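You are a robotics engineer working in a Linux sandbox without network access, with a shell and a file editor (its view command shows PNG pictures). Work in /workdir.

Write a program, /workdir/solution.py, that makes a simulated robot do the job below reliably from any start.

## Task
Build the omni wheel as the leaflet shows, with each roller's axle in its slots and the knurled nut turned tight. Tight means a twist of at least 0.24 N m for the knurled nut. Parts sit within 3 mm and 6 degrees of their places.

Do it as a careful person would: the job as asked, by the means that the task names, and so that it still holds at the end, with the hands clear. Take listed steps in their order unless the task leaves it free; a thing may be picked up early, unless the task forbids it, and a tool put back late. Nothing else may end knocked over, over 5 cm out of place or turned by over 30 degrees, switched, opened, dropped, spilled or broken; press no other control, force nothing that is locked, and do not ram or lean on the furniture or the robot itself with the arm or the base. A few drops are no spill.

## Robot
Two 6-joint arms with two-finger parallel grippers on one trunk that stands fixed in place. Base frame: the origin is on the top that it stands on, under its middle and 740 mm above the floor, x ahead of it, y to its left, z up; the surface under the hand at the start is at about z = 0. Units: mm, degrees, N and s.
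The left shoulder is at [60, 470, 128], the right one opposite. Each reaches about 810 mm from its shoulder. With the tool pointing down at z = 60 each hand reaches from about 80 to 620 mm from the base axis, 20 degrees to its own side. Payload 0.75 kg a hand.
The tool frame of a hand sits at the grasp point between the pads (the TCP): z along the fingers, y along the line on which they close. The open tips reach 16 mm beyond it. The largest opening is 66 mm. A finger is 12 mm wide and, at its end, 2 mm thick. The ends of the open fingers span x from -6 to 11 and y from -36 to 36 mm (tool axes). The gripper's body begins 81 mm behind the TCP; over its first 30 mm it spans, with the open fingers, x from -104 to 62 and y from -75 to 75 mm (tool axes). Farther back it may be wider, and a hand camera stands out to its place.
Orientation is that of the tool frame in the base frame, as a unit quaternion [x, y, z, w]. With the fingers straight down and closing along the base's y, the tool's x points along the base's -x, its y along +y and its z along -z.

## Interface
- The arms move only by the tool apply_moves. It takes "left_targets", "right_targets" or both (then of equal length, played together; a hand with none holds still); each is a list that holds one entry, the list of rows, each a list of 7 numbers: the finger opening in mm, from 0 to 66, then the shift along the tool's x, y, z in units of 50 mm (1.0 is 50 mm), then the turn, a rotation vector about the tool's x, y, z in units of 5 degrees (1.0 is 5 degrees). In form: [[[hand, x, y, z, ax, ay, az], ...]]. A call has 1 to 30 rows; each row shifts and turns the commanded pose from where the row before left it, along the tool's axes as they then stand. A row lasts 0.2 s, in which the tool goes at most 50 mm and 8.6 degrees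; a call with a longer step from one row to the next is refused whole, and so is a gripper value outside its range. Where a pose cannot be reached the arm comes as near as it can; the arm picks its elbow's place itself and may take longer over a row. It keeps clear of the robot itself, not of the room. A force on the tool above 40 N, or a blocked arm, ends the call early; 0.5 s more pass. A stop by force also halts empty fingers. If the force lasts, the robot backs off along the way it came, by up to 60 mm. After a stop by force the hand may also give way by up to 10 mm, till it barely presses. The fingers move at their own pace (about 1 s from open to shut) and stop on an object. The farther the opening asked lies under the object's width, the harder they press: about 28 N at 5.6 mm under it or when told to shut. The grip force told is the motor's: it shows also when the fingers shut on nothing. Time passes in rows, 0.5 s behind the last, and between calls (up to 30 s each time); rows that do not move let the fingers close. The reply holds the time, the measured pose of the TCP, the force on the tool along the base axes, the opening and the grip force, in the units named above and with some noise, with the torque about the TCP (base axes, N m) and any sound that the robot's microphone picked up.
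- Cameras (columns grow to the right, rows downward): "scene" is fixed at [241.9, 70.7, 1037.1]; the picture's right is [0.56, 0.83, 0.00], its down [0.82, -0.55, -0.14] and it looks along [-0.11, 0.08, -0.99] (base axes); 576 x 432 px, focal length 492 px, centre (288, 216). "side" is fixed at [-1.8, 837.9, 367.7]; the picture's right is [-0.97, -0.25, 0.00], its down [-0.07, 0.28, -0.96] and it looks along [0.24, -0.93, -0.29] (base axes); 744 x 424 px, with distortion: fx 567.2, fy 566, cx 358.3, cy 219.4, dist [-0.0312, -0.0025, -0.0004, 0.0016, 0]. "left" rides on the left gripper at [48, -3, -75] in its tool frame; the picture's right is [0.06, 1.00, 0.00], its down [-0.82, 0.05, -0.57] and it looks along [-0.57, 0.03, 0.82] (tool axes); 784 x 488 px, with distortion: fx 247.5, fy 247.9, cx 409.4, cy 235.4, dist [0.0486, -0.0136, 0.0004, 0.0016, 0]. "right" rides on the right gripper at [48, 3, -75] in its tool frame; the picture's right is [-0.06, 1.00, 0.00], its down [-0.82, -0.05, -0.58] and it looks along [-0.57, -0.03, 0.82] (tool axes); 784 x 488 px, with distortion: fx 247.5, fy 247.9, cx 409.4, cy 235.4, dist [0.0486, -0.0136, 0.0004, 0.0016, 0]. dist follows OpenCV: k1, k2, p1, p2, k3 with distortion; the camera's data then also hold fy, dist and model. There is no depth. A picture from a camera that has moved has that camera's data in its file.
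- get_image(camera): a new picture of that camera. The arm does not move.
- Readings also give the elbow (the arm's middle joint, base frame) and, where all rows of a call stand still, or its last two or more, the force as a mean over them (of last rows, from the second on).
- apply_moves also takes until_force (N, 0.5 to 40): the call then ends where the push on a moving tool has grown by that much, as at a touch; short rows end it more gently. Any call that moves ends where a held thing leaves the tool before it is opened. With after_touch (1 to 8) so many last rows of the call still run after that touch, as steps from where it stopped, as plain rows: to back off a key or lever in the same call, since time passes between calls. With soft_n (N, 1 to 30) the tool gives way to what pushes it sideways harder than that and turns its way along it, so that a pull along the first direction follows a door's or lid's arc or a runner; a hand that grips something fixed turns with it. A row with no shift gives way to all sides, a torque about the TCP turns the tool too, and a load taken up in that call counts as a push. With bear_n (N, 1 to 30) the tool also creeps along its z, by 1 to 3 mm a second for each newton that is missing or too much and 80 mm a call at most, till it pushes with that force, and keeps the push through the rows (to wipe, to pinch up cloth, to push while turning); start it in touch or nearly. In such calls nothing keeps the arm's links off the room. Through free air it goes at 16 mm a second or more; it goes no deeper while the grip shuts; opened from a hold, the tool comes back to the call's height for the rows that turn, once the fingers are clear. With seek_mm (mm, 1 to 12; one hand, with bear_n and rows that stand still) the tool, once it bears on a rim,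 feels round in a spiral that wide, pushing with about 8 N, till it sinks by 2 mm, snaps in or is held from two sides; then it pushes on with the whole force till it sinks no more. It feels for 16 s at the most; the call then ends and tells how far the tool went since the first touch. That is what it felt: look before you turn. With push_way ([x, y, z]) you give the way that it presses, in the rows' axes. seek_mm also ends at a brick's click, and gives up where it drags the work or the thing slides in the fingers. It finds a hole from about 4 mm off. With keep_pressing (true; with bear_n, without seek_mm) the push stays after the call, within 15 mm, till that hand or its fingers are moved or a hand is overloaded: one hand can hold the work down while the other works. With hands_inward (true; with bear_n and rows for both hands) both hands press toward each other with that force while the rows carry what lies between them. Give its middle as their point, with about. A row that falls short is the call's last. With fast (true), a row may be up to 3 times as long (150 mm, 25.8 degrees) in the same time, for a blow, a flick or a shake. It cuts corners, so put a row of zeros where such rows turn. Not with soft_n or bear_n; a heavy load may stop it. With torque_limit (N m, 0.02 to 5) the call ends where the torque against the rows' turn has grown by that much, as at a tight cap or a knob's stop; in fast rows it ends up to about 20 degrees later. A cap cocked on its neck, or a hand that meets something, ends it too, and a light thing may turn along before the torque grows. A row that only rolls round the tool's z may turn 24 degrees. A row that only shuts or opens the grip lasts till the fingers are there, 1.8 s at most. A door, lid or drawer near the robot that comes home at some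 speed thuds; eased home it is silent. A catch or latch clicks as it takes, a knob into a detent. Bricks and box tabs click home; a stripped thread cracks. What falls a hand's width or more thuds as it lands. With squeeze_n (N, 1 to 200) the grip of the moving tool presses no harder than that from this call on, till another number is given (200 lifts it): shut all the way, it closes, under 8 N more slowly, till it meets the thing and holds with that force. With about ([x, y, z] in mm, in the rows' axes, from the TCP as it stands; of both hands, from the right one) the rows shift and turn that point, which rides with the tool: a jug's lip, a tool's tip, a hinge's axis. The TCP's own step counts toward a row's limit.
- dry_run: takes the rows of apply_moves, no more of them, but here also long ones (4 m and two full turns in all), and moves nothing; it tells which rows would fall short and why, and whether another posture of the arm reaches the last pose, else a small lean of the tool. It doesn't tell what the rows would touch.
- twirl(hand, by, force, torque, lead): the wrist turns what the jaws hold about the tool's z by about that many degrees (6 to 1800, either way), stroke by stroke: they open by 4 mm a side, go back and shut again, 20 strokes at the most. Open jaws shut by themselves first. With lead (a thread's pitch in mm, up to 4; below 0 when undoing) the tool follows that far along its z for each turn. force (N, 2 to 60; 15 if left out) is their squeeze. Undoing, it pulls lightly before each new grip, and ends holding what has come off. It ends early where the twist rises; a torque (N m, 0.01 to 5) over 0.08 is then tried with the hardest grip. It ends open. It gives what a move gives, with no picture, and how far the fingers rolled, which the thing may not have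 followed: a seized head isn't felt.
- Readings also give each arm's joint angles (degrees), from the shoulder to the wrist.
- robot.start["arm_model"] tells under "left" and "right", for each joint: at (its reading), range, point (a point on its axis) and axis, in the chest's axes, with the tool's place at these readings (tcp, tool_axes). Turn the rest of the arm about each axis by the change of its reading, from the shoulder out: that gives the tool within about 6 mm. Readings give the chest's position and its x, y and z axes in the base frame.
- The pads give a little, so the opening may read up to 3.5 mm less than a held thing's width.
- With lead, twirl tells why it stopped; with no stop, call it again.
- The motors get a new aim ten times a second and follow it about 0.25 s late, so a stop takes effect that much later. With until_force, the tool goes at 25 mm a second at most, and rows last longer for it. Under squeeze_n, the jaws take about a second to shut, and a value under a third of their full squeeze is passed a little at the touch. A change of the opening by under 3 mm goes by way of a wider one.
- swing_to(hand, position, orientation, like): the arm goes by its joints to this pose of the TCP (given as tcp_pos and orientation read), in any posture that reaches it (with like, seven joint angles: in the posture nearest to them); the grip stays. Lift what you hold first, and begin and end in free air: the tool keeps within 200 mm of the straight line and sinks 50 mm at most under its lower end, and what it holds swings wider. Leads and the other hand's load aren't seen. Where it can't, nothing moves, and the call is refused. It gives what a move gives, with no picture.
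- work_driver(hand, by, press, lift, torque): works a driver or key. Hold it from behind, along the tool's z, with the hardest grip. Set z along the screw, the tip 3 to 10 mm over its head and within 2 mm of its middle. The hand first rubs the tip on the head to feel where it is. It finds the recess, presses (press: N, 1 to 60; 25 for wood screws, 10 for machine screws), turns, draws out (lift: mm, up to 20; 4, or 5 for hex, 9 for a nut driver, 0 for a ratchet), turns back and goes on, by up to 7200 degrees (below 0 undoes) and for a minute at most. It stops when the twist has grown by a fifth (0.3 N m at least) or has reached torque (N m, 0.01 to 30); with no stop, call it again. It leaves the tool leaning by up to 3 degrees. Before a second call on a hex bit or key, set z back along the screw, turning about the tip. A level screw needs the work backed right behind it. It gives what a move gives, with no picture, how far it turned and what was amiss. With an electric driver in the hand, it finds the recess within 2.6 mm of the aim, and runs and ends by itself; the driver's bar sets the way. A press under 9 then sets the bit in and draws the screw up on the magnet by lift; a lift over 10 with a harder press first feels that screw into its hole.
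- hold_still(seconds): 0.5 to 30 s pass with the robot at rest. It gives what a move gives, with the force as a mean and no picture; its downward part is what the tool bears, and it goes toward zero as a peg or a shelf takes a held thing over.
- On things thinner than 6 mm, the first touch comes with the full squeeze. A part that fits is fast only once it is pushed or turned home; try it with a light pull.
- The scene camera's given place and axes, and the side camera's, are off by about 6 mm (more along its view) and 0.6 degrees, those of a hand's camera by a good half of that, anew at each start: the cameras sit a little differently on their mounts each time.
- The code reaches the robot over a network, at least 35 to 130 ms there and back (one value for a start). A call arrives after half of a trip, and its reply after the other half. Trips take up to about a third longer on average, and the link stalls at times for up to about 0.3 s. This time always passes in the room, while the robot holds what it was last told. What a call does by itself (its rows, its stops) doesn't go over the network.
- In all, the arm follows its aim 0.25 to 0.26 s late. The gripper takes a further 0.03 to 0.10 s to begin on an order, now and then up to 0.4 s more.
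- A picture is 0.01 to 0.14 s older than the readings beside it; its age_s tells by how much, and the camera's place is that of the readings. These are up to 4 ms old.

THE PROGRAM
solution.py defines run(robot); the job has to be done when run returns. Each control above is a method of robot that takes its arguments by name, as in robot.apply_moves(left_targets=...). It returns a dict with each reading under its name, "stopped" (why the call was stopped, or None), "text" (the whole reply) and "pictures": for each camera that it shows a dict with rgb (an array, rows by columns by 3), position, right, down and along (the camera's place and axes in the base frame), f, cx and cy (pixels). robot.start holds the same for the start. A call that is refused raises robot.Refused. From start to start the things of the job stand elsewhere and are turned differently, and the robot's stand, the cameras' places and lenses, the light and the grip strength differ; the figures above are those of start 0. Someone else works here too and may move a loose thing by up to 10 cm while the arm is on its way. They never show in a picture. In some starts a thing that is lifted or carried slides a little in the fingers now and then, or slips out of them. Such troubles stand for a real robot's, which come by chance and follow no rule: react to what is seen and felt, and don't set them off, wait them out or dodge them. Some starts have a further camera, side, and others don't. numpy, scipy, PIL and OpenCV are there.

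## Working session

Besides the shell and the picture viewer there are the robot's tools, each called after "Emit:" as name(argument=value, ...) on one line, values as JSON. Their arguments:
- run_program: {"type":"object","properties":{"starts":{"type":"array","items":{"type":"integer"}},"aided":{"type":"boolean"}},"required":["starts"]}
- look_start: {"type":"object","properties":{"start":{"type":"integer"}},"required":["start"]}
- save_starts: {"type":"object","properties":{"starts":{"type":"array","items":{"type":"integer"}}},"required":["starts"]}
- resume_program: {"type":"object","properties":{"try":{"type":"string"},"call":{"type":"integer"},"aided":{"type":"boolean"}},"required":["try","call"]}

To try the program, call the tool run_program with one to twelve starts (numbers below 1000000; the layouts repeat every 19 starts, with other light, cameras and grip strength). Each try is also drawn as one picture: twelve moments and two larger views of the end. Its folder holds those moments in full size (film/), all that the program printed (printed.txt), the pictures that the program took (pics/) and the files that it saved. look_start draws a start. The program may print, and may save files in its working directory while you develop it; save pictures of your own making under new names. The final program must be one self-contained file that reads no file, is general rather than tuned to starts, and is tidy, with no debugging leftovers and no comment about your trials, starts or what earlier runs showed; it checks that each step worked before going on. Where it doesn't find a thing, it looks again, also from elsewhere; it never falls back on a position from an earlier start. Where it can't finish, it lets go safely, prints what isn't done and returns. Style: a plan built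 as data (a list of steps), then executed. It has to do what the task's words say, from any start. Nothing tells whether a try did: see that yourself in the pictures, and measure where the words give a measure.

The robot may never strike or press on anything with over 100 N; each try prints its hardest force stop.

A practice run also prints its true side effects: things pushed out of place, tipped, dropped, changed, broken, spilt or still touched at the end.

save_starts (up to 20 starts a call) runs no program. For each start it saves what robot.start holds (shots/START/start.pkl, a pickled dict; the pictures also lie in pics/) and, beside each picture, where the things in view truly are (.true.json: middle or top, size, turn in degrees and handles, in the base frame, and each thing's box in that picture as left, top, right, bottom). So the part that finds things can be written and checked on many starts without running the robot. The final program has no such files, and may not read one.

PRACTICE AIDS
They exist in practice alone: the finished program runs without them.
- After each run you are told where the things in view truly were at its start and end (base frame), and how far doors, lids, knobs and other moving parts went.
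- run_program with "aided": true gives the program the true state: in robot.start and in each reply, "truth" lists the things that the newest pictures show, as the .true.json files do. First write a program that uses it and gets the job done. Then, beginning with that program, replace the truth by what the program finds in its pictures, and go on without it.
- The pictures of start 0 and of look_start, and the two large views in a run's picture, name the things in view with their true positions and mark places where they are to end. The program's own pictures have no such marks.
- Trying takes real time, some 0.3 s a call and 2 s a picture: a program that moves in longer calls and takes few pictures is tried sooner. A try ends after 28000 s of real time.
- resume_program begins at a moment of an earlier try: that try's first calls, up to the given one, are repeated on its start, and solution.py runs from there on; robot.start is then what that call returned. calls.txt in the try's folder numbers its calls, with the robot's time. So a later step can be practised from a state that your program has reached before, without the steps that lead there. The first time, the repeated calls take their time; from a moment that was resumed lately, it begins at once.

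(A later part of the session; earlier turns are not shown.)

```bash
cd /workdir && cat src/f_bench.py
```

```text
# ---------------------------------------------------------------------------- the bench

PARKED = (0.0, 210.0, 250.0, 0.0, 0.0, 0.0)


class Bench:
    """What lies where on the table, and how the arms get about, pick up and put down in it."""

    def __init__(self, robot):
        self.robot = robot
        self.arms = left, right = Arm(robot, "left"), Arm(robot, "right")
        left.partner, right.partner = right, left
        self.leaflet, self.bin, self.scene_error = None, [], np.zeros(3)
        self.parts, self.empty_places, self.failed_holds = [], [], []
        self.seated, self.covered, self.nut_height = set(), False, None
        self.inspected = False

    # ------------------------------------------------------------------------ what is where

    def known(self, kind):
        return [part for part in self.parts if part.kind is kind]

    @property
    def hub(self):
        """The lower hub's pose."""
        return next((part.pose for part in self.known(A_LOWER_HUB)), None)

    @hub.setter
    def hub(self, T):
        part = Part(A_LOWER_HUB, flat(T if self.hub is None else like(T, self.hub)))
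        self.parts = [other for other in self.parts if other.kind is not A_LOWER_HUB] + [part]

    def fixtures(self):
        leaflet = [] if self.leaflet is None else [placed(LEAFLET_BALLS, self.leaflet)]
        return np.vstack([ROBOT_BALLS, *leaflet, *(rod((x, y, 15), (x, y, 115), 18) for x, y in self.bin)])

    def obstacles(self, *but):
        """All that stands on the table, but for these parts and kinds of parts."""
        parts = [part for part in self.parts if part not in but and part.kind not in but]
        if any(part.kind is A_LOWER_HUB for part in parts):
            parts += [Part(A_ROLLER, self.hub @ slot(k)) for k in self.seated]
            parts += [Part(AN_UPPER_HUB, self.hub @ shift(z=UPPER_SEAT))] if self.covered else []
            parts += [Part(A_NUT, self.hub @ shift(z=self.nut_height))] if self.nut_height else []
        return np.vstack([self.fixtures()] + [placed(part.kind.balls, part.pose) for part in parts])

    def nearest(self, T):
        return min(self.arms, key=lambda arm: to_polar(arm.side, T)[1])

    # ------------------------------------------------------------------------ looking

    def notice(self, picture, middle, reach):
        """Brings the parts within reach of middle up to date; returns those that the picture shows."""
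        if self.leaflet is not None:
            picture.hide(LEAFLET, self.leaflet, 2)
        where = picture, middle, reach
        hub = None if self.covered else find_hub(picture, A_LOWER_HUB.shape, middle, reach)
        if not hub and len(self.seated) == 6 and not self.inspected:
            hub = find_hub(picture, WHEEL, middle, reach, UPPER_SEAT)
        if hub:
            moved = self.inspected and apart(hub.pose, self.hub) > 10
            self.hub = hub.pose
            if moved:
                raise Setback("the lower hub is not where it was")
        fits = [(A_HOLDER, find_holder(*where))]
        if not self.covered:
            fits.append((AN_UPPER_HUB, find_hub(picture, UPPER_HUB, middle, reach)
                         or find_hub(picture, UPPER_HUB, middle, reach, UPPER_SEAT)))
            fits += [(A_ROLLER, fit) for fit in find_rollers(*where) if self.may_be_loose_roller(picture, fit)]
        if not self.nut_height:
            fits.append((A_NUT, find_nut(*where) or find_nut(*where, AXLE_HEIGHT + ROLLER_RADIUS)))
        seen = [Part(kind, lying(kind, fit.pose, picture.camera[:3, 3])) for kind, fit in fits if fit]

        def outdated(part):
            if part.kind is not A_ROLLER:
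                return any(new.kind is part.kind for new in seen)
            in_view = picture.at(carry(part.pose, floor_grid((0, 0), 20, 0, 10)), "light")[0].all()
            return (in_view and norm(part.pose[:2, 3] - middle) < reach
                    or any(new.kind is A_ROLLER and apart(new.pose, part.pose) < 18 for new in seen))

        self.parts = seen + [part for part in self.parts if not outdated(part)]
        return seen + (self.known(A_LOWER_HUB) if hub else [])

    def may_be_loose_roller(self, picture, fit):
        """Sorts out the rollers in their slots, and dark patches on the robot or beyond the arms' reach."""
        place, fixtures = fit.pose[:3, 3], self.fixtures()
        from_afar = norm(place - picture.camera[:3, 3]) > 250
        if from_afar and (fit.share < 0.72 or any(apart(fit.pose, T) < 20 for T in self.empty_places)):
            return False
        if self.hub is not None and any(apart(fit.pose, self.hub @ slot(k)) < 16 for k in self.seated):
            return False
        return (place[0] > -160 and 110 < to_polar(self.nearest(fit.pose).side, fit.pose)[1] < 660
                and (np.linalg.norm(fixtures[:, :3] - place, axis=1) - fixtures[:, 3]).min() > 0)

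    def overlook(self):
        """Parks both arms and takes in the whole table with the scene camera."""
        for arm in self.arms:
            self.park(arm)
        picture = Picture(self.robot.get_image(camera="scene")["pictures"]["scene"])
        picture.camera = shift(*self.scene_error) @ picture.camera
        leaflet = find_leaflet(picture)
        self.leaflet = self.leaflet if leaflet is None else leaflet
        self.bin = find_bin(picture) or find_bin(self.arms[0].look())
        self.parts = self.known(A_LOWER_HUB) + self.known(A_HOLDER)
        return self.notice(picture, TABLE_MIDDLE, TABLE_REACH)

    def search(self, kind):
        """Looks for a part: with the scene camera, then with the hands' cameras from all over the table."""
        seen = self.overlook()
        for radius, arm, swing in itertools.product((220, 400), self.arms, (15, 50, 80, 110)):
            if any(part.kind is kind for part in seen) and (self.leaflet is not None or radius > 220):
                return
            T = from_polar(arm.side, (SIGN[arm.side] * swing, radius, 230, 0, 0, 0))
            if clearance(T, WIDE, self.obstacles()) >= 25:
                self.travel(arm, T)
                picture = arm.look()
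                if self.leaflet is None:
                    self.leaflet = find_leaflet(picture)
                seen += self.notice(picture, carry(T, (-50, 0, 0))[:2], 190)
        if not any(part.kind is kind for part in seen):
            self.empty_places = []
            raise Setback("no %s is to be seen" % kind.name)

    def viewpoint(self, arm, T, roll, height, ahead=0.0, aside=0.0, room=15.0):
        """A pose from which the hand's camera looks at T: as asked, else nearer the shoulder or higher."""
        swing, radius = to_polar(arm.side, T)[:2]
        obstacles = self.obstacles()
        for lift, pull in sorted(itertools.product((0, 35, 70), range(0, 260, 20)), key=sum):
            view = from_polar(arm.side, (swing, radius - pull, height + lift, 0, 0, roll)) @ shift(ahead, aside)
            if reaches(arm.side, view, 3) and clearance(view, WIDE, obstacles, arm.load) >= room:
                return view
        raise Setback("the %s hand cannot get a view" % arm.side)

    def see_load(self, arm, picture):
        """Finds where the part sits in the fingers, as it may have slid, and hides it from further fits."""
        best = Fit(None)
        turns = [ry(0), ry(12), ry(-12), rz(12), rz(-12)]
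        for (x, z), turn in itertools.product(((0, 0), (0, 4), (4, 2), (-4, 2)), turns):
            guess = arm.pose @ pose(turn, (x, 0, z)) @ arm.held
            best = max(best, fit_shape(picture, arm.load.shape, guess, arm.load.play, (8, 5, 3, 2)), key=lambda f: f.count)
            if best.good(30, 0.85):
                break
        if not best.good(25, 0.55):
            raise Setback("the %s is not to be seen in the fingers" % arm.load.name)
        arm.held = inv(arm.pose) @ best.pose
        picture.hide(arm.load.shape, best.pose, 2)

    # ------------------------------------------------------------------------ moving

    def move(self, arm, goal):
        """Takes the hand to a pose by a clear way."""
        obstacles = self.obstacles()
        for _ in range(3):
            if not arm.in_step():
                arm.resume()
            legs = route(arm.side, arm.pose, goal, lambda T: clearance(T, arm.grip, obstacles, arm.load))
            arm.follow([arm.joints(T) for poses in legs for T in poses] or [arm.q], rest=1)
            if arm.in_step():
                return
        raise Setback("the %s arm does not follow" % arm.side)

    def travel(self, arm, goal):
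        """Moves one hand once the other is out of the way."""
        self.park(arm.partner)
        self.move(arm, goal)

    def is_parked(self, arm):
        return norm(arm.pose[:3, 3] - from_polar(arm.side, PARKED)[:3, 3]) < 30

    def park(self, arm):
        """As long as the leaflet's place is unknown, the hand is first drawn in."""
        if self.is_parked(arm):
            return
        if self.leaflet is None:
            self.move(arm, from_polar(arm.side, (to_polar(arm.side, arm.pose)[0], *PARKED[1:5], arm.roll)))
        self.move(arm, from_polar(arm.side, PARKED))

    # ------------------------------------------------------------------------ picking up and putting down

    def best_hold(self, arm, part, obstacles, limit=np.inf):
        """The cheapest hold on a part, as a pose in the room, that the arm reaches with room for the hand."""
        obstacles = obstacles[np.linalg.norm(obstacles[:, :2] - part.pose[:2, 3], axis=1) < 300]
        best = None
        for hold in part.kind.holds:
            if hold.cost >= limit:
                break
            tool = part.pose @ hold.tool
            hover = tool @ shift(z=-HOVER)
            if not (reaches(arm.side, hover) and reaches(arm.side, tool)
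                    and lowest_tip(tool, hold.opening) >= part.pose[2, 3] + part.kind.floor):
                continue
            gap = min(clearance(hover, WIDE, obstacles),
                      *(clearance(tool @ shift(z=-back), hold.opening, obstacles) for back in (0, 8, 20, 40)))
            cost = (hold.cost + 1.5 * max(0.0, 4 - gap) + abs(inverse(arm.side, tool)[5]) / 400
                    + 3 * sum(apart(tool, T) < 5 and turn_between(tool, T) < 8 for T in self.failed_holds))
            if gap > -2.5 and cost < limit:
                best, limit = hold._replace(cost=cost, tool=tool), cost
        return best

    def likely_hold(self, arm, part):
        """A hold for a part whose neighbours may only be roughly known."""
        hold = self.best_hold(arm, part, self.obstacles(part))
        if hold:
            return hold
        hold = self.best_hold(arm, part, self.fixtures())
        return hold and hold._replace(cost=hold.cost + 20)

    def approach(self, arm, part):
        """Hovers over a part and sees it and its neighbours afresh; returns it with the hold to take."""
        hold = self.likely_hold(arm, part)
        for _ in range(3):
            if not hold:
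                break
            hover, expected = hold.tool @ shift(z=-HOVER), part
            arm.grip = WIDE
            self.travel(arm, hover)
            seen = self.notice(arm.look(), expected.pose[:2, 3], 120)
            part = min((new for new in seen if new.kind is expected.kind), default=None,
                       key=lambda new: apart(new.pose, expected.pose))
            if not part or apart(part.pose, expected.pose) > 30:
                self.empty_places.append(expected.pose)
                raise Setback("the %s is not where it was" % expected.kind.name)
            part.pose = max((part.pose @ pose(rz(turn)) for turn in (0, 180)), key=lambda T: T[:3, 0] @ expected.pose[:3, 0])
            hold = self.best_hold(arm, part, self.obstacles(part))
            if hold and apart(hold.tool @ shift(z=-HOVER), hover) < 12 and turn_between(hold.tool, hover) < 12:
                return part, hold
        if not hold:
            raise Setback("the %s hand has no room to grip the %s" % (arm.side, part.kind.name))
        self.travel(arm, hold.tool @ shift(z=-HOVER))
        return part, hold

    def take(self, arm, part, lift=HOVER):
        """Picks up a part and sees how it sits in the fingers."""
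        part, hold = self.approach(arm, part)
        arm.grip = hold.opening
        arm.glide(hold.tool @ shift(z=-32), 10)
        self.failed_holds.append(hold.tool)
        if not arm.descend(lambda height: hold.tool @ shift(z=-height), (25, 14, 6, 0), (25,), 1.0):
            raise Setback("the fingers do not get down to the %s" % part.kind.name)
        arm.set_grip(hold.width - 7.5)
        if not arm.grips(hold.width):
            raise Setback("the fingers did not close on the %s" % part.kind.name)
        arm.load, arm.held = part.kind, squared(inv(arm.pose) @ part.pose, part.kind)
        self.parts.remove(part)
        arm.back_off(min(lift, 25), max(lift - 25, 1))
        if not arm.grips(hold.width):
            raise Setback("the %s has slipped out" % arm.load.name)
        self.see_load(arm, arm.look())
        self.failed_holds.pop()

    def put_down(self, arm, T, lift=HOVER):
        """Lays the part in the hand on the table at the pose T."""
        def above(height):
            return shift(z=height) @ T @ inv(arm.held)

        self.travel(arm, above(lift))
        self.see_load_if_visible(arm)
        arm.glide(above(16), 8)
        arm.descend(above, (9, 4, 0))
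        part = Part(arm.load, T)
        arm.let_go(12)
        self.parts.append(part)
        arm.back_off(25, HOVER - 25)
        return part

    def see_load_if_visible(self, arm):
        with suppress(Setback):
            self.see_load(arm, arm.look())

    def lay_aside(self, arm, takers, *reserved):
        """Lays the part in the hand on a free spot where one of these arms gets a plain hold on it."""
        kind, obstacles = arm.load, np.vstack([self.obstacles(), *reserved])
        low = obstacles[obstacles[:, 2] - obstacles[:, 3] < 50]
        spots = [spot for spot in floor_grid(TABLE_MIDDLE, 320, kind.rest, 20).reshape(-1, 3) if 80 < spot[0] < 450
                 and any(norm(spot[:2] - shoulder(taker.side)[:2]) < 530 for taker in takers)]
        for spot in sorted(spots, key=lambda spot: norm(spot[:2] - arm.pose[:2, 3])):
            if (np.linalg.norm(low[:, :2] - spot[:2], axis=1) - low[:, 3]).min() < kind.bulk[0] + 25:
                continue
            for turn in sorted(range(-150, 181, 30), key=abs):
                T = pose(rz(heading(arm.pose @ arm.held) + turn), spot)
                way = [shift(z=height) @ T @ inv(arm.held) for height in (0, HOVER)]
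                if (all(reaches(arm.side, tool, 3) and clearance(tool, WIDE, obstacles) > 10 for tool in way)
                        and any(self.best_hold(taker, Part(kind, T), obstacles, 1.0) for taker in takers)):
                    return self.put_down(arm, T)
        raise Setback("there is no free spot for the %s" % kind.name)

    def fetch(self, kind, fitters):
        """Gets a part of this kind into the hand of one of these arms, by way of the table if need be.

        Parts that lie in the way at the hub come first, then those that only one arm can take.
        """
        if not self.known(kind):
            self.search(kind)
        choices = []
        for part in self.known(kind):
            costs = {arm: hold.cost for arm in self.arms for hold in [self.likely_hold(arm, part)] if hold}
            plain = [arm for arm, cost in costs.items() if cost < PLAIN]
            choices += [((apart(part.pose, self.hub) > 100, not (arm in plain and arm in fitters), len(plain),
                          round(cost / PLAIN) - (arm in fitters), self.is_parked(arm), apart(part.pose, self.hub)), arm, part)
                        for arm, cost in costs.items()]
        if not choices or not fitters:
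            self.empty_places += [part.pose for part in self.known(kind)]
            raise Setback("no %s is within reach" % kind.name)
        _, arm, part = min(choices, key=lambda choice: choice[0])
        self.take(arm, part)
        if arm not in fitters:
            part = self.lay_aside(arm, fitters)
            arm = arm.partner
            self.take(arm, part)
        return arm


def squared(held, kind):
    """How closing fingers set a part that lay so in the tool's frame: in their middle, a roller square to them."""
    if kind is A_ROLLER:
        held = pose(rz(-wrap(heading(held), 90)) @ held[:3, :3], held[:3, 3])
    return shift(y=-held[1, 3]) @ held
```

```bash
cd /workdir && cat src/g_job.py src/h_plan.py
```

```text
# ---------------------------------------------------------------------------- the job

# Views of the lower hub that tell the joints' offsets apart: roll, height, shift along the tool's x and y.
CALIBRATION_VIEWS = [(90, 140, 0, -90), (90, 140, 0, 40), (0, 150, 0, 90), (0, 150, 0, -90), (-90, 140, 0, 0), (0, 80, 0, 0)]
SLOT_OPENING, NUT_OPENING, NUT_GRIP = 33.0, 44.0, 26.0
STROKE, STROKE_PRESS, SNUG_TWIST = 150.0, 13.0, 0.15
# Twists beyond the wrist's own friction, in N m, with a margin over the 0.24 asked for; the roll that is free for them.
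FULL_TWIST, ENOUGH_TWIST, TWIST_ROOM = 0.39, 0.31, 27.0
HELPER_LEANS, HELPER_PRESS = (54.0, 50.0), 20.0


class Job(Bench):
    """The steps of the plan; each ends by checking what it has done."""

    def __init__(self, robot):
        super().__init__(robot)
        self.troubled = self.surveyed = self.calibrated = self.rollers_checked = self.snug = False
        self.twists = []

    # ------------------------------------------------------------------------ getting ready, also after a setback

    def set_back(self):
        self.troubled = True
        self.surveyed = self.inspected = self.rollers_checked = False

    def free_hands(self):
        """Lays down what a hand still holds and draws the hands up from the table."""
        for arm in self.arms:
            if arm.opening < arm.grip + 2:
                arm.load = None
            elif not arm.load:
                arm.let_go(8)
            if arm.pose[2, 3] < 80 + 30 * bool(arm.load):
                arm.back_off(25, max(55 + 30 * bool(arm.load) - arm.pose[2, 3], 1))
            if arm.load:
                self.see_load_if_visible(arm)
                self.lay_aside(arm, self.arms)
        self.troubled = False

    def give_up(self):
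        """Leaves the hands empty and clear, as far as that can be done gently."""
        with suppress(Setback, self.robot.Refused):
            self.free_hands()
        for arm in self.arms:
            with suppress(Setback, self.robot.Refused):
                if arm.load:
                    self.put_down(arm, flat(arm.pose @ arm.held, arm.load.rest))
                self.park(arm)

    def survey(self):
        self.search(A_LOWER_HUB)
        self.surveyed = True

    def calibrate(self):
        """Learns how the cameras sit and how far the joints' readings are off."""
        for arm, roll in itertools.product(self.arms, (0, 70, -70, 140, -140)):
            if not arm.mount_known:
                self.travel(arm, from_polar(arm.side, (*PARKED[:5], roll)))
                arm.calibrate_mount()
        if not all(arm.mount_known for arm in self.arms):
            raise Setback("the fingers are not to be seen")
        before, views, hub = self.hub, [], self.hub
        for arm in self.arms:
            for view in CALIBRATION_VIEWS:
                self.travel(arm, self.viewpoint(arm, hub, *view, room=25))
                fit = find_hub(arm.look(), LOWER_HUB, hub[:2, 3], 70)
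                if fit and fit.good(60, 0.6):
                    views.append((arm, arm.q, inv(arm.pose) @ fit.pose))
                    hub = calibrate_joints(self.arms, views)
            if sum(view[0] is arm for view in views) < 4:
                raise Setback("the %s camera does not see the lower hub well" % arm.side)
        self.scene_error += hub[:3, 3] - before[:3, 3]
        self.search(A_LOWER_HUB)
        if apart(self.hub, hub) > 6:
            self.scene_error[:] = 0
            raise Setback("the lower hub is not where it was")
        self.calibrated = True

    def inspect(self):
        """Sees from above how far the wheel is built; an upper hub that lies askew on it is taken off."""
        arm = self.nearest(self.hub)
        arm.grip = WIDE
        self.travel(arm, self.viewpoint(arm, self.hub, 0, 105, -15))
        picture, middle = arm.look(), self.hub[:2, 3]
        top = find_hub(picture, WHEEL, middle, 40, UPPER_SEAT)
        self.covered = bool(top) and is_seated_upper_hub(top.pose)
        if self.covered:
            self.hub = top.pose
            self.see_nut(picture)
        elif top and top.pose[2, 3] > 8:
            self.nut_height = None
            self.take(arm, Part(AN_UPPER_HUB, top.pose))
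            self.lay_aside(arm, self.arms)
            return
        else:
            fit = find_hub(picture, A_LOWER_HUB.shape, middle, 40)
            if not fit:
                raise Setback("the lower hub is not where it was")
            self.hub, self.nut_height = fit.pose, None
            self.seated = {k for k in range(6) if is_seated_roller(picture, like(fit.pose, self.hub) @ slot(k))}
            self.notice(picture, middle, 100)
        self.inspected, self.rollers_checked = True, len(self.seated) == 6

    # ------------------------------------------------------------------------ the lower hub

    def seats(self, arm, hub, held, obstacles, spare=0.0):
        """For each open slot that the arm can lay a roller into, held so: the roller's pose in the hub's frame."""
        seats = {}
        for k, turn in itertools.product(set(range(6)) - self.seated, (0, 180)):
            tool = hub @ slot(k) @ pose(rz(turn)) @ inv(held)
            if (tilt(tool) < 12 and lowest_tip(tool, SLOT_OPENING) > 0.5
                    and all(reaches(arm.side, T, spare) and clearance(T, SLOT_OPENING, obstacles) > spare - 0.5
                            for T in (tool, shift(z=25) @ tool, shift(z=55) @ tool))):
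                seats.setdefault(k, []).append((abs(inverse(arm.side, tool)[5]), turn))
        return {k: slot(k) @ pose(rz(min(turns)[1])) for k, turns in seats.items()}

    def open_slots(self, arm, hub, spare=0.0):
        return set(self.seats(arm, hub, inv(A_ROLLER.holds[0].tool), self.obstacles(A_LOWER_HUB, A_ROLLER), spare))

    def over_axis(self, arm, hub, roll, tip):
        """The upright tool on the wheel's axis with its fingertips at this height."""
        return from_polar(arm.side, (*to_polar(arm.side, hub)[:2], tip + TIP, 0, 0, roll))

    def workers(self, hub, spare=0.0):
        """The arms that can turn their hand freely over the wheel's axis, nearest first."""
        fixtures = self.fixtures()
        return [arm for arm in sorted(self.arms, key=lambda arm: to_polar(arm.side, hub)[1])
                if all(reaches(arm.side, T, spare) and clearance(T, NUT_OPENING, fixtures) > 5 + spare
                       for roll in range(-150, 151, 30) for tip in (40, 85) for T in [self.over_axis(arm, hub, roll, tip)])]

    def suits(self, hub, spare=0.0):
        """Whether the rest of the wheel can be built with the lower hub at this pose."""
        workers = self.workers(hub, spare)
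        return (bool(workers) and all(self.nearest(part.pose) in workers for part in self.known(AN_UPPER_HUB))
                and len(self.seated.union(*(self.open_slots(arm, hub, spare) for arm in self.arms))) == 6)

    def has_room(self):
        return self.covered or self.suits(self.hub)

    def move_hub(self):
        """Carries the lower hub by its bolt to the nearest place that suits."""
        arm, hub = self.nearest(self.hub), self.hub
        others = self.obstacles(A_LOWER_HUB, A_ROLLER)
        others = others[others[:, 2] - others[:, 3] < 50]
        rollers = [part.pose for part in self.known(A_ROLLER)]

        def cost(T):
            return apart(T, hub) + 40 * sum(apart(T, roller) < HUB_RADIUS + 30 for roller in rollers)

        sites = [pose(rz(heading(hub) + turn), place) for turn in (0, 20, -20)
                 for place in floor_grid(hub[:2, 3], 180, 0, 10).reshape(-1, 3)]
        site = next((T for T in sorted(sites, key=cost)
                     if (np.linalg.norm(others[:, :2] - T[:2, 3], axis=1) - others[:, 3]).min() > HUB_RADIUS + 20
                     and reaches(arm.side, self.over_axis(arm, T, 0, 85)) and self.suits(T, 3)), None)
        if site is None:
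            raise Setback("there is no better place for the lower hub")
        for part in self.known(A_ROLLER):
            if apart(site, part.pose) < HUB_RADIUS + 30:
                taker = self.nearest(part.pose)
                self.take(taker, part)
                self.lay_aside(taker, self.arms, placed(A_LOWER_HUB.balls, site))
                return
        self.inspected = False
        self.take(arm, self.known(A_LOWER_HUB)[0], 32)
        self.put_down(arm, like(site, arm.pose @ arm.held), 32)

    def see_hub(self, arm):
        """Fits the part in the hand and the lower hub, which must be about where it was."""
        picture = arm.look()
        self.see_load(arm, picture)
        fit = fit_near(picture, with_rollers(LOWER_HUB, self.seated), self.hub, (3, 3, 1, 0.5, 0.5, 3), 5)
        if not fit.good(40, 0.6):
            raise Setback("the lower hub is not where it was")
        self.hub = fit.pose

    # ------------------------------------------------------------------------ the rollers

    def add_roller(self):
        """Lays a roller into its slots; one that sits askew in the fingers is laid aside to be gripped anew."""
        fitters = [arm for arm in self.arms if self.open_slots(arm, self.hub)]
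        arm = self.fetch(A_ROLLER, fitters)
        seats = self.seats(arm, self.hub, arm.held, self.obstacles())
        if not seats:
            self.lay_aside(arm, fitters)
            return
        k = max(seats, key=lambda k: to_polar(arm.partner.side, self.hub @ seats[k])[1])

        def above(height):
            return shift(z=height) @ self.hub @ seats[k] @ inv(arm.held)

        self.travel(arm, above(55))
        for _ in range(3):
            self.see_hub(arm)
            arm.glide(above(30), 7)
            self.see_hub(arm)
            if k not in self.seats(arm, self.hub, arm.held, self.obstacles(), -1):
                raise Setback("the roller has slid in the fingers")
            if arm.descend(above, (24, 19, 15, 11, 7.5, 3.5, 0.3), (15, 7.5)):
                break
            arm.back_off(25, 20)
        else:
            raise Setback("the roller's axle does not go into its slots")
        arm.let_go(SLOT_OPENING - arm.opening)
        arm.back_off(25, 35)
        picture = arm.look()
        fit = fit_near(picture, with_rollers(LOWER_HUB, self.seated | {k}), self.hub, (3, 3, 1, 0.5, 0.5, 3), 5)
        if not (fit.good(40, 0.6) and is_seated_roller(picture, fit.pose @ slot(k))):
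            raise Setback("the roller's axle is not in its slots")
        self.hub = fit.pose
        self.seated.add(k)

    # ------------------------------------------------------------------------ the upper hub

    def add_upper_hub(self):
        """Lowers the upper hub over the bolt with its gaps over the rollers."""
        workers = self.workers(self.hub)
        arm = self.fetch(AN_UPPER_HUB, workers)
        if tilt(arm.held) > 5:
            self.lay_aside(arm, workers)
            return
        seat = min((pose(rz(60 * k), (0, 0, UPPER_SEAT)) for k in range(6)),
                   key=lambda T: abs(abs(inverse(arm.side, self.hub @ T @ inv(arm.held))[5]) - 90))

        def above(height):
            return shift(z=height) @ self.hub @ seat @ inv(arm.held)

        obstacles = self.obstacles()
        for _ in range(3):
            self.travel(arm, max((above(58) @ shift(y=aside) for aside in (95, -95)),
                                 key=lambda T: (reaches(arm.side, T), clearance(T, arm.grip, obstacles, arm.load) > 10,
                                                -to_polar(arm.side, T)[1])))
            self.see_hub(arm)
            self.travel(arm, above(62))
            arm.glide(above(48), 5)
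            self.see_load(arm, arm.look())
            if arm.descend(above, (42, 37, 33, 29, 24, 17, 11, 7, 3, -0.3), (37, 33), 0.6):
                break
            arm.back_off(25, max(UPPER_SEAT + 35 - (arm.pose @ arm.held)[2, 3], 1))
        else:
            raise Setback("the upper hub does not go down between the rollers")
        arm.let_go(14)
        arm.back_off(25, 35)
        top = find_hub(arm.look(), WHEEL, self.hub[:2, 3], 20, UPPER_SEAT)
        if not (top and is_seated_upper_hub(top.pose)):
            raise Setback("the upper hub is not seated")
        self.hub, self.covered = top.pose, True

    # ------------------------------------------------------------------------ the nut

    def see_wheel(self, picture):
        """Fits the covered wheel, which may have turned a little with the nut."""
        top = self.hub @ shift(z=UPPER_SEAT)
        guess = best_guess(picture, WHEEL, top, [top @ pose(rz(turn)) for turn in range(-30, 30, 3)])
        fit = fit_near(picture, WHEEL, guess, (3, 3, 2, 0.5, 0.5, 5), 5)
        if not (fit.good(50, 0.55) and is_seated_upper_hub(fit.pose)):
            raise Setback("the wheel is not where it was")
        self.hub = fit.pose
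        picture.camera = shift(z=UPPER_SEAT - fit.pose[2, 3]) @ picture.camera

    def see_nut(self, picture):
        """Measures how high the nut sits on the bolt."""
        fit = max((fit_shape(picture, NUT, self.hub @ shift(z=z), (2, 2, 4, 1, 1, 0.01), (6, 4, 3, 2))
                   for z in np.linspace(NUT_SEAT, BOLT_TOP, 3)), key=lambda fit: fit.count)
        on_bolt = fit.good(25, 0.5) and apart(fit.pose, self.hub) < 2.5
        self.nut_height = fit.pose[2, 3] if on_bolt else None
        if not on_bolt or self.nut_height > NUT_SEAT + 2:
            self.snug, self.twists = False, []

    def see_wheel_and_nut(self, arm):
        picture = arm.look()
        free = picture.hidden.copy()
        picture.hide(NUT, self.hub @ shift(z=self.nut_height), 6)
        self.see_wheel(picture)
        picture.hidden = free
        self.see_nut(picture)
        if not self.nut_height:
            raise Setback("the nut is not on the bolt")

    def start_nut(self):
        """Sets the nut on the bolt's end and gives it its first stroke."""
        workers = self.workers(self.hub) or [self.nearest(self.hub)]
        arm = self.fetch(A_NUT, workers)

        def above(height):
            return self.over_axis(arm, self.hub, -STROKE, BOLT_TOP + height - TIP) @ shift(*-arm.held[:3, 3])

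        def check():
            picture = arm.look()
            self.see_load(arm, picture)
            self.see_wheel(picture)
            if tilt(arm.held) > 5 or norm(arm.held[:2, 3]) > 4.5:
                raise Setback("the nut sits askew in the fingers")

        self.travel(arm, above(38))
        check()
        arm.glide(above(19), 6)
        check()
        arm.descend(above, (13, 8, 4, -0.5), (8, 4), 0.6)
        arm.load, self.nut_height = None, BOLT_TOP
        self.stroke(arm)

    def stroke(self, arm):
        """Turns the gripped nut with a light push till the wrist or the nut stops; tells whether the nut did."""
        arm.press(STROKE_PRESS)
        stopped = arm.turn(STROKE - arm.roll, torque_limit=SNUG_TWIST)
        arm.press(0)
        arm.set_grip(NUT_OPENING)
        self.see_wheel_and_nut(arm)
        return stopped

    def around_nut(self, arm, roll, back=0.0):
        """Brings the open fingers round the nut at this roll, clear of the upper hub."""
        def above(height):
            return self.over_axis(arm, self.hub, roll, max(NUT_SEAT + 6, self.nut_height + 3) + height) @ shift(-back)

        if apart(arm.pose, self.hub) > 6 or arm.pose[2, 3] > 72:
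            arm.grip = WIDE
            self.travel(arm, above(45))
            self.see_wheel_and_nut(arm)
            arm.grip = NUT_OPENING + 6
            arm.glide(above(26), 6)
            arm.descend(above, (20, 12, 5, 0), (20,), 1.5)
        arm.turn(roll - arm.roll)
        for _ in range(3):
            x, y, z = arm.miss(above(0))
            if math.hypot(x, y) < 1.8 and abs(z) < 2:
                return
            arm.glide(above(22), 6)
            arm.glide(above(13), 4)
            arm.descend(above, (8, 4, 0))
        raise Setback("the fingers do not get round the nut")

    def grip_nut(self, arm, grip):
        arm.set_grip(grip)
        if not arm.grips(2 * NUT_RADIUS):
            raise Setback("the fingers did not close on the nut")

    def nut_turner(self):
        return min(self.workers(self.hub) or [self.nearest(self.hub)], key=self.is_parked)

    def run_nut_down(self):
        """Strokes till the nut meets the upper hub; one that jams before that is turned back first."""
        arm, heights = self.nut_turner(), []
        while len(heights) < 4 or heights[-4] - heights[-1] > 1.5:
            self.around_nut(arm, -STROKE)
            self.grip_nut(arm, NUT_GRIP)
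            stopped = self.stroke(arm)
            heights.append(self.nut_height)
            if self.nut_height < NUT_SEAT + 1.5 and (stopped or len(heights) > 1 and heights[-2] - heights[-1] < 0.4):
                self.snug = True
                return
            if stopped:
                self.around_nut(arm, STROKE)
                self.grip_nut(arm, NUT_GRIP)
                arm.turn(-STROKE)
                arm.set_grip(NUT_OPENING)
        raise Setback("the nut does not go down")

    def is_tight(self):
        """The first rounds go for the full twist; if the fingers keep slipping short of it, less will do."""
        return max(self.twists, default=0) >= (FULL_TWIST if len(self.twists) < 3 else ENOUGH_TWIST)

    def tighten(self):
        """One hand holds the wheel down by a spoke while the other twists the nut, in small steps."""
        arm = self.nut_turner()
        facing = wrap(to_polar(arm.side, self.hub)[0] - to_polar(arm.partner.side, self.hub)[0])
        self.around_nut(arm, max(facing - TWIST_ROOM - 6, -STROKE), 2)
        arm.turn(6, 1.0)
        friction, twist = max(arm.twist, 0.03), 0.0
        self.grip_nut(arm, 0)
        with self.holding_down(arm.partner):
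            for _ in range(round((min(facing + TWIST_ROOM, 160) - arm.roll) / 2.5)):
                arm.turn(2.5, 1.0, rest=3)
                if arm.grips(2 * NUT_RADIUS) and lowest_tip(arm.pose, arm.opening) > NUT_SEAT + 2:
                    twist = max(twist, arm.twist - friction)
                if twist >= FULL_TWIST:
                    break
            arm.press(0)
            arm.set_grip(NUT_OPENING)
        self.twists.append(twist)
        self.see_wheel_and_nut(arm)

    @contextmanager
    def holding_down(self, arm):
        """The shut fingers lean in from their shoulder's side and press on the nearest spoke."""
        place = min((carry(self.hub @ pose(rz(30 + 60 * k)), (51, 0, UPPER_SEAT + 8)) for k in range(6)),
                    key=lambda place: norm(place - shoulder(arm.side)))
        back = (shoulder(arm.side) - place) * [1, 1, 0]
        back /= norm(back)
        obstacles = self.obstacles(A_LOWER_HUB)
        lean = max(HELPER_LEANS, key=lambda lean: min(
            clearance(forward(arm.side, arm.leaning(place, lean) + arm.offsets), 0, obstacles), 8))
        way = [arm.leaning(place + 140 * back + 110 * UP, 0), arm.leaning(place + 60 * back + 80 * UP, lean),
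               arm.leaning(place + 22 * UP, lean)]
        arm.grip = 0.0
        self.move(arm, forward(arm.side, way[0] + arm.offsets))
        try:
            for q in way[1:]:
                arm.sweep(q)
            for height in (12, 5, -1, -4):
                arm.creep(np.linspace(arm.q, arm.leaning(place + height * UP, lean), 5)[1:])
            arm.press(HELPER_PRESS)
            if abs(carry(arm.pose, FINGERTIP)[2] - place[2]) > 5:
                raise Setback("the helping hand has missed the spoke")
            yield
        finally:
            for q in way[::-1]:
                arm.sweep(q)
            arm.grip = WIDE

    def clear_hands(self):
        for arm in self.arms:
            if arm.pose[2, 3] < 80:
                arm.back_off(25, 25)
            self.park(arm)


def is_seated_roller(picture, seat):
    fit = fit_shape(picture, ROLLER, seat, (2, 2, 3, 0.01, 4, 4), (5, 4, 3, 2))
    return fit.good(15, 0.5) and bool((np.abs(to_six(inv(seat) @ fit.pose)) < (2.2, 1.5, 2.5, 90, 5, 3)).all())


def is_seated_upper_hub(T):
    return abs(T[2, 3] - UPPER_SEAT - 0.5) < 2.0 and tilt(T) < 2.5


# ---------------------------------------------------------------------------- the plan

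Step = namedtuple("Step", "name done action tries")

PLAN = [
    Step("free the hands", lambda job: not job.troubled, Job.free_hands, 30),
    Step("find the parts", lambda job: job.surveyed, Job.survey, 24),
    Step("calibrate the arms", lambda job: job.calibrated, Job.calibrate, 4),
    Step("look the wheel over", lambda job: job.inspected, Job.inspect, 30),
    Step("give the lower hub room", Job.has_room, Job.move_hub, 6),
    *(Step("lay roller %d in its slots" % count, lambda job, count=count: len(job.seated) >= count, Job.add_roller, 8)
      for count in range(1, 7)),
    Step("check the rollers", lambda job: job.rollers_checked, Job.inspect, 6),
    Step("put on the upper hub", lambda job: job.covered, Job.add_upper_hub, 6),
    Step("start the nut", lambda job: job.nut_height, Job.start_nut, 6),
    Step("run the nut down", lambda job: job.snug, Job.run_nut_down, 5),
    Step("tighten the nut", Job.is_tight, Job.tighten, 7),
    Step("clear the hands", lambda job: all(map(job.is_parked, job.arms)), Job.clear_hands, 3),
]


def run(robot):
    """Always takes the first step that is not done, so whatever a setback has undone is done again."""
    job, tries = Job(robot), Counter()
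    while step := next((step for step in PLAN if not step.done(job)), None):
        tries[step.name] += 1
        if tries[step.name] > step.tries:
            print("Not done: %s, and the steps after it." % step.name)
            job.give_up()
            return
        try:
            step.action(job)
        except (Setback, robot.Refused) as setback:
            print("Setback (%s): %s" % (step.name, setback))
            job.set_back()
    print("The wheel is built and its nut is tight.")
```

```bash
cd /workdir && cat dev/debug.py dev/u.py build.py; ls dev
```

```text
# ============================================================================ DEBUG (not in the final file)
import pickle, time, traceback
np.set_printoptions(precision=1, suppress=True, linewidth=200)
DBG = {"n": 0, "t": 0.0, "truth": None, "log": [], "depth": 0, "job": None, "stack": []}
TRACE = open("trace.txt", "w")

def say(*a):
    TRACE.write("%3d %5.0f %s%s\n" % (DBG["n"], DBG["t"], "  " * DBG["depth"], " ".join(str(x) for x in a))); TRACE.flush()

class Proxy:
    def __init__(self, robot):
        self._r, self.start, self.Refused = robot, robot.start, robot.Refused
    def __getattr__(self, name):
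        f = getattr(self._r, name)
        def g(**k):
            r = f(**k); DBG["n"] += 1
            DBG["t"] = r.get("t", DBG["t"])
            if r.get("truth"): DBG["truth"] = r["truth"]
            if r.get("stopped"): say("STOPPED", r["stopped"])
            for line in r.get("text", "").split("\n"):
                if "sound" in line or "heard" in line or "short" in line: say("TEXT", line)
            if name == "get_image" and k["camera"] == "scene": DBG["log"].append((DBG["n"], "scene", list(DBG["stack"]), None, None, None, r.get("truth")))
            return r
        return g

def brief(x):
    if isinstance(x, Arm): return x.side
    if isinstance(x, Kind): return x.name
    if isinstance(x, Part): return "%s@%s" % (x.kind.name, brief(x.pose))
    if isinstance(x, Hold): return "hold(%.1f,%s,%d,%d)" % (x.cost, brief(x.tool), x.opening, x.width)
    if isinstance(x, Fit): return "fit(%s,%d,%.2f)" % (brief(x.pose), x.count, x.share)
    if isinstance(x, np.ndarray) and x.shape == (4, 4): return "(%.1f %.1f %.1f h%.1f t%.1f)" % (*x[:3, 3], heading(x), tilt(x))
    if isinstance(x, np.ndarray) and x.size > 12: return "arr"
    if isinstance(x, (list, tuple)): return "[" + " ".join(brief(y) for y in x) + "]"
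    if isinstance(x, float): return "%.2f" % x
    if isinstance(x, (Picture, Shape)): return ""
    return str(x)

def traced(cls, name, after=None, quiet=False):
    f = getattr(cls, name)
    def g(self, *a, **k):
        if not quiet: say(name, *[brief(x) for x in a])
        DBG["depth"] += 1; DBG["stack"].append(name)
        try:
            r = f(self, *a, **k)
            if after: say(name if quiet else "=", after(self, r, *a))
            return r
        except Setback as e:
            say("!!", name, e); raise
        finally:
            DBG["depth"] -= 1; DBG["stack"].pop()
    setattr(cls, name, g)
    return g

def true(name):
    return [(t["centre"], t["yaw"], t["tilt"]) for t in DBG["truth"] or [] if t["name"] == name]

_look = Arm.look
def look(self):
    p = _look(self)
    job = DBG["job"]
    DBG["log"].append((DBG["n"], self.side, list(DBG["stack"]), self.pose, self.mount, self.opening, DBG["truth"],
                       dict(hub=job.hub, held=self.held, load=self.load and self.load.name, seated=set(job.seated), nut=job.nut_height, q=self.q, leaflet=job.leaflet)))
    return p
Arm.look = look
_init = Job.__init__
def init(self, robot):
    _init(self, robot); DBG["job"] = self
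Job.__init__ = init

_fit_near, _seated, _fit_shape = fit_near, is_seated_roller, fit_shape
def fit_near(picture, shape, guess, doubt, slack):
    f = _fit_near(picture, shape, guess, doubt, slack)
    if shape.colour in ("blue", "orange"): say("  fit", shape.colour, brief(f))
    return f
def is_seated_roller(picture, seat):
    f = fit_shape(picture, ROLLER, seat, (2, 2, 3, 0.01, 4, 4), (5, 4, 3, 2)); r = _seated(picture, seat)
    say("  seat", r, to_six(inv(seat) @ f.pose), f.count, "%.2f" % f.share)
    return r

force = lambda a: np.array(a.reply[a.side + "_ft_force"])
traced(Arm, "nudge", lambda s, r, T: "z%.1f miss %s F%s" % (T[2, 3], to_six(inv(T) @ s.pose), force(s)), True)
traced(Arm, "set_grip", lambda s, r, o: "%.1f -> %.1f" % (o, s.opening), True)
traced(Arm, "turn", lambda s, r, by, *a: "%.0f stop %s roll %.0f twist %.2f F%s %s" % (by, r, s.roll, s.twist, force(s), brief(s.pose)), True)
traced(Arm, "press", lambda s, r, f: "%s %.0f F%s" % (s.side, f, force(s)), True)
traced(Arm, "sweep", lambda s, r, q: "%s tip %s q %s F%s" % (s.side, carry(s.pose, FINGERTIP), s.q, force(s)), True)
traced(Arm, "resume")
traced(Arm, "descend", lambda s, r, *a: "" if r else "BLOCKED", True)
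_follow = Arm.follow
def follow(self, path, rest=0):
    path = np.vstack([self.q, path]); _follow(self, path[1:], rest)
    DBG["leads"].append((self.side, self.q, self.aim - self.q, path[-1] - path[max(len(path) - 4, 0)], rest, bool(self.load)))
Arm.follow = follow
DBG["leads"] = []
traced(Arm, "calibrate_mount", lambda s, r: "%s %s %s" % (s.side, s.mount_known, to_six(s.mount)), True)
traced(Bench, "move", lambda s, r, a, g: "%s to %s miss %s roll %.0f" % (a.side, brief(g), a.miss(g), a.roll), True)
traced(Bench, "notice", lambda s, r, *a: brief(r), True)
traced(Bench, "overlook", lambda s, r: "leaflet %s bin %s" % (brief(s.leaflet), len(s.bin) and np.min(s.bin, 0)), True)
traced(Bench, "see_load", lambda s, r, a, p: brief(a.held) + " pitch %.1f" % np.degrees(np.arcsin(a.held[2, 0])), True)
traced(Bench, "approach", lambda s, r, *a: brief(r))
for name in ("take", "put_down", "lay_aside", "search"): traced(Bench, name)
traced(Job, "see_nut", lambda s, r, p: "%s true %s" % (s.nut_height and round(s.nut_height, 1), true("knurled nut")), True)
for name in ("around_nut", "stroke"): traced(Job, name)
afters = {"calibrate": lambda s, r: "%s %s scene %s" % (s.arms[0].offsets, s.arms[1].offsets, s.scene_error),
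          "tighten": lambda s, r: "twists %s true %s %s" % (s.twists, true("knurled nut"), true("lower hub")),
          "inspect": lambda s, r: "%s %s %s" % (s.seated, s.covered, s.nut_height)}
_new = {name: traced(Job, name, afters.get(name)) for name in {step.action.__name__ for step in PLAN}}
PLAN[:] = [step._replace(action=_new[step.action.__name__]) for step in PLAN]
_run = run
def run(robot):
    try:
        _run(Proxy(robot))
    except Exception:
        print(traceback.format_exc()); say(traceback.format_exc())
    finally:
        print("t=%.0f calls=%d cpu=%.0f" % (DBG["t"], DBG["n"], time.process_time()))
        pickle.dump(DBG["log"], open("log.pkl", "wb")); pickle.dump(DBG["leads"], open("leads.pkl", "wb"))
import sys, pickle, glob, json, time
sys.path.insert(0,'/workdir/dev')
from lib import *
np.set_printoptions(precision=2, suppress=True, linewidth=190)
def draw(pic, items, sc=2, crop=None, gamma=0.8):
    im = (255*(pic.image/255.)**gamma).astype(np.uint8)[..., ::-1].copy()
    im = cv2.resize(im, None, fx=sc, fy=sc, interpolation=cv2.INTER_CUBIC)
    cols=[(0,255,0),(0,0,255),(255,255,0),(255,0,255),(0,255,255)]
    for k,it in enumerate(items):
        shape, T = it[:2]
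        p, uv, out = outline(pic, inv(pic.camera)@T, shape)
        for u in uv: cv2.circle(im, tuple(np.round(((u+.5)*sc-.5)).astype(int)), 0 if sc<3 else 1, cols[k%5], -1)
    if crop: im = im[crop[1]*sc:crop[3]*sc, crop[0]*sc:crop[2]*sc]
    return im
def tile(ims, cols):
    h=max(i.shape[0] for i in ims); w=max(i.shape[1] for i in ims)
    ims=[np.pad(i,((0,h-i.shape[0]),(0,w-i.shape[1]),(0,0))) for i in ims]
    while len(ims)%cols: ims.append(ims[0]*0)
    return np.vstack([np.hstack(ims[i:i+cols]) for i in range(0,len(ims),cols)])
def truth(st):
    th={}
    for f in glob.glob(f'/workdir/shots/{st}/pics/*.true.json'):
        for t in json.load(open(f))['things']: th[(t['name'],tuple(t['centre']))]=t
    return list(th.values())
from PIL import Image
def load(run, call):
    """picture (with fingers hidden) and log entry of a call"""
    d = glob.glob(f'/workdir/runs/{run}')[0]
    L = pickle.load(open(d + '/log.pkl', 'rb'))
    i, e = next((i, e) for i, e in enumerate(L) if e[0] == call)
    F = sorted((f for f in glob.glob(f'{d}/pics/*.png') if '/000_' not in f), key=lambda f: int(f.split('/')[-1].split('_')[0]))
    f = F[i]; assert f.endswith(e[1] + '.png'), (f, len(F), len(L))
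    data = json.load(open(f[:-4] + '.json')); data = data.get('camera', data)
    data['rgb'] = np.array(Image.open(f).convert('RGB'))
    if e[1] == 'scene': return Picture(data), e
    p = Picture(data, e[3] @ e[4]); p.hide(fingers(e[5]), e[3])
    return p, e
import sys, glob
parts = sorted(glob.glob('src/*.py'))
extra = sys.argv[1:]
if extra and extra[0].startswith('upto='):
    parts = [p for p in parts if p[4] <= extra[0][5]]; extra = extra[1:]
text = ''.join(open(p).read() for p in parts + extra)
open('solution.py', 'w').write(text.rstrip('\n') + '\n')
open('dev/lib.py', 'w').write(''.join(open(p).read() for p in sorted(glob.glob('src/*.py'))))
an10.py
an15.py
an26.py
an6.py
an6b.py
an6c.py
an6d.py
an7.py
an8.py
an9.py
base.py
d15.pkl
debug.py
fing.py
fit_lower.py
fit_roller.py
fit_upper.py
hand.py
hand2.py
hv.py
hv2.py
hv3.py
hv4.py
lay.py
leaf.py
leaf2.py
lib.py
lower.pkl
mont.py
names.py
out6.pkl
pole.py
rect.py
sol024.py
t_calib.py
t_common.py
t_data.py
t_kp.py
t_land.py
t_land2.py
t_nut.py
t_nut2.py
t_nut3.py
t_roll.py
t_state.py
t_tol.py
t_top.py
tdet.py
tdet2.py
tdet3.py
tnut.py
tplan.py
u.py
upper.pkl
v1.py
v2.py
v3.py
vis0.py
```

```bash
cd /workdir && for s in 39 40 43 44 46 47 48 50 51 52 53 55; do echo "=== $s"; cat runs/027_start$s/printed.txt | cut -c1-150 | uniq -c | head -40; done
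```

```text
=== 39
      1 Setback (calibrate the arms): the views of the lower hub do not agree
      3 Setback (lay roller 6 in its slots): the roller is not where it was
      1 Setback (lay roller 6 in its slots): no roller is within reach
      1 Setback (lay roller 6 in its slots): the roller is not where it was
      1 Setback (lay roller 6 in its slots): no roller is within reach
      1 Setback (lay roller 6 in its slots): the roller is not where it was
      1 The wheel is built and its nut is tight.
      1 t=941 calls=523 cpu=64
=== 40
      1 Setback (lay roller 4 in its slots): the fingers do not get down to the roller
      1 Setback (lay roller 5 in its slots): the roller is not where it was
      1 Setback (lay roller 4 in its slots): the roller's axle does not go into its slots
      2 Setback (lay roller 5 in its slots): the roller is not where it was
      1 Setback (lay roller 6 in its slots): no roller is to be seen
      1 Setback (lay roller 6 in its slots): the roller is not where it was
      1 Setback (lay roller 5 in its slots): the roller is not where it was
      1 Setback (lay roller 6 in its slots): no roller is to be seen
      1 Setback (lay roller 6 in its slots): the roller is not where it was
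      1 Setback (lay roller 6 in its slots): no roller is to be seen
      1 Setback (lay roller 6 in its slots): the roller is not where it was
      1 Setback (lay roller 5 in its slots): the roller is not where it was
      1 Setback (lay roller 6 in its slots): no roller is to be seen
      1 Setback (lay roller 5 in its slots): the roller is not where it was
      1 Setback (lay roller 6 in its slots): no roller is to be seen
      1 Not done: lay roller 5 in its slots, and the steps after it.
      1 t=1148 calls=604 cpu=111
=== 43
      1 Setback (lay roller 6 in its slots): the roller is not where it was
      1 Setback (lay roller 6 in its slots): no roller is within reach
      2 Setback (lay roller 6 in its slots): the roller is not where it was
      1 Setback (lay roller 4 in its slots): the roller is not where it was
      1 Setback (lay roller 5 in its slots): the roller is not where it was
      1 Setback (run the nut down): stopped in row 3 (right hand): the held thing left the tool; the commanded pose is now the measured one
      1 The wheel is built and its nut is tight.
      1 t=1044 calls=603 cpu=48
=== 44
      1 Setback (find the parts): stopped in row 12 (right hand): the arm was blocked (upper arm on something outside); the commanded pose is now the measured
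      1 Setback (find the parts): stopped in row 5 (right hand): the arm was blocked (upper arm on something outside); the commanded pose is now the measured 
      1 Setback (find the parts): stopped in row 4 (right hand): the arm was blocked (upper arm on something outside); the commanded pose is now the measured 
     21 Setback (find the parts): stopped in row 5 (right hand): the arm was blocked (upper arm on something outside); the commanded pose is now the measured 
      1 Not done: find the parts, and the steps after it.
      1 t=48 calls=29 cpu=1
=== 46
      1 Setback (lay roller 1 in its slots): the roller is not where it was
      1 Setback (lay roller 5 in its slots): the roller is not where it was
      6 Setback (start the nut): the right arm does not follow
      1 Not done: start the nut, and the steps after it.
      1 t=674 calls=392 cpu=40
=== 47
      1 Setback (find the parts): stopped in row 13 (right hand): the arm was blocked (upper arm on something outside); the commanded pose is now the measured
      1 Setback (find the parts): stopped in row 5 (right hand): the arm was blocked (upper arm on something outside); the commanded pose is now the measured 
      1 Setback (find the parts): stopped in row 3 (right hand): the arm was blocked (upper arm on something outside); the commanded pose is now the measured 
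      4 Setback (find the parts): stopped in row 5 (right hand): the arm was blocked (upper arm on something outside); the commanded pose is now the measured 
      1 Setback (find the parts): stopped in row 4 (right hand): the arm was blocked (upper arm on something outside); the commanded pose is now the measured 
      8 Setback (find the parts): stopped in row 5 (right hand): the arm was blocked (upper arm on something outside); the commanded pose is now the measured 
      1 Setback (find the parts): stopped in row 3 (right hand): the arm was blocked (upper arm on something outside); the commanded pose is now the measured 
      7 Setback (find the parts): stopped in row 5 (right hand): the arm was blocked (upper arm on something outside); the commanded pose is now the measured 
      1 Not done: find the parts, and the steps after it.
      1 t=45 calls=29 cpu=1
=== 48
      1 Setback (lay roller 1 in its slots): the roller is not where it was
      1 Setback (lay roller 4 in its slots): the roller is not where it was
      2 Setback (lay roller 5 in its slots): the roller is not where it was
      3 Setback (lay roller 5 in its slots): the fingers do not get down to the roller
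      1 Setback (lay roller 6 in its slots): no roller is to be seen
      1 Setback (lay roller 6 in its slots): the right arm does not follow
      1 Setback (lay roller 6 in its slots): the roller is not where it was
      1 Setback (lay roller 6 in its slots): no roller is to be seen
      1 Setback (tighten the nut): the wheel is not where it was
      1 The wheel is built and its nut is tight.
      1 t=1256 calls=667 cpu=102
=== 50
      1 Setback (find the parts): stopped in row 13 (right hand): the arm was blocked (upper arm on something outside); the commanded pose is now the measured
     23 Setback (find the parts): stopped in row 5 (right hand): the arm was blocked (upper arm on something outside); the commanded pose is now the measured 
      1 Not done: find the parts, and the steps after it.
      1 t=46 calls=29 cpu=1
=== 51
      1 Setback (lay roller 5 in its slots): the roller is not where it was
      1 Setback (lay roller 6 in its slots): the roller has slid in the fingers
      1 Setback (tighten the nut): the wheel is not where it was
      1 The wheel is built and its nut is tight.
      1 t=799 calls=481 cpu=33
=== 52
      1 Setback (lay roller 1 in its slots): the roller is not where it was
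      1 Setback (lay roller 2 in its slots): the roller is not where it was
      2 Setback (lay roller 3 in its slots): the roller is not where it was
      1 Setback (lay roller 4 in its slots): the roller is not where it was
      1 Setback (lay roller 5 in its slots): the roller is not where it was
      1 Setback (lay roller 4 in its slots): there is no clear way for the right hand
      2 Setback (lay roller 4 in its slots): the roller is not where it was
      1 Setback (lay roller 5 in its slots): no roller is to be seen
      3 Setback (lay roller 5 in its slots): the roller is not where it was
      1 Setback (lay roller 5 in its slots): no roller is to be seen
      2 Setback (lay roller 5 in its slots): the roller is not where it was
      1 Not done: lay roller 5 in its slots, and the steps after it.
      1 t=901 calls=457 cpu=95
=== 53
      1 Setback (lay roller 4 in its slots): stopped in row 5 (left hand): the force on the tool passed its limit at 46 N (the readings are from after the sto
      1 Setback (lay roller 3 in its slots): the roller's axle does not go into its slots
      7 Setback (lay roller 4 in its slots): the roller is not where it was
      1 Not done: lay roller 4 in its slots, and the steps after it.
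      1 t=556 calls=292 cpu=51
=== 55
      2 Setback (lay roller 1 in its slots): the roller is not where it was
      1 Setback (lay roller 4 in its slots): the lower hub is not where it was
      1 Setback (lay roller 4 in its slots): the roller is not where it was
      8 Setback (lay roller 5 in its slots): the roller is not where it was
      1 Not done: lay roller 5 in its slots, and the steps after it.
      1 t=506 calls=276 cpu=46
```

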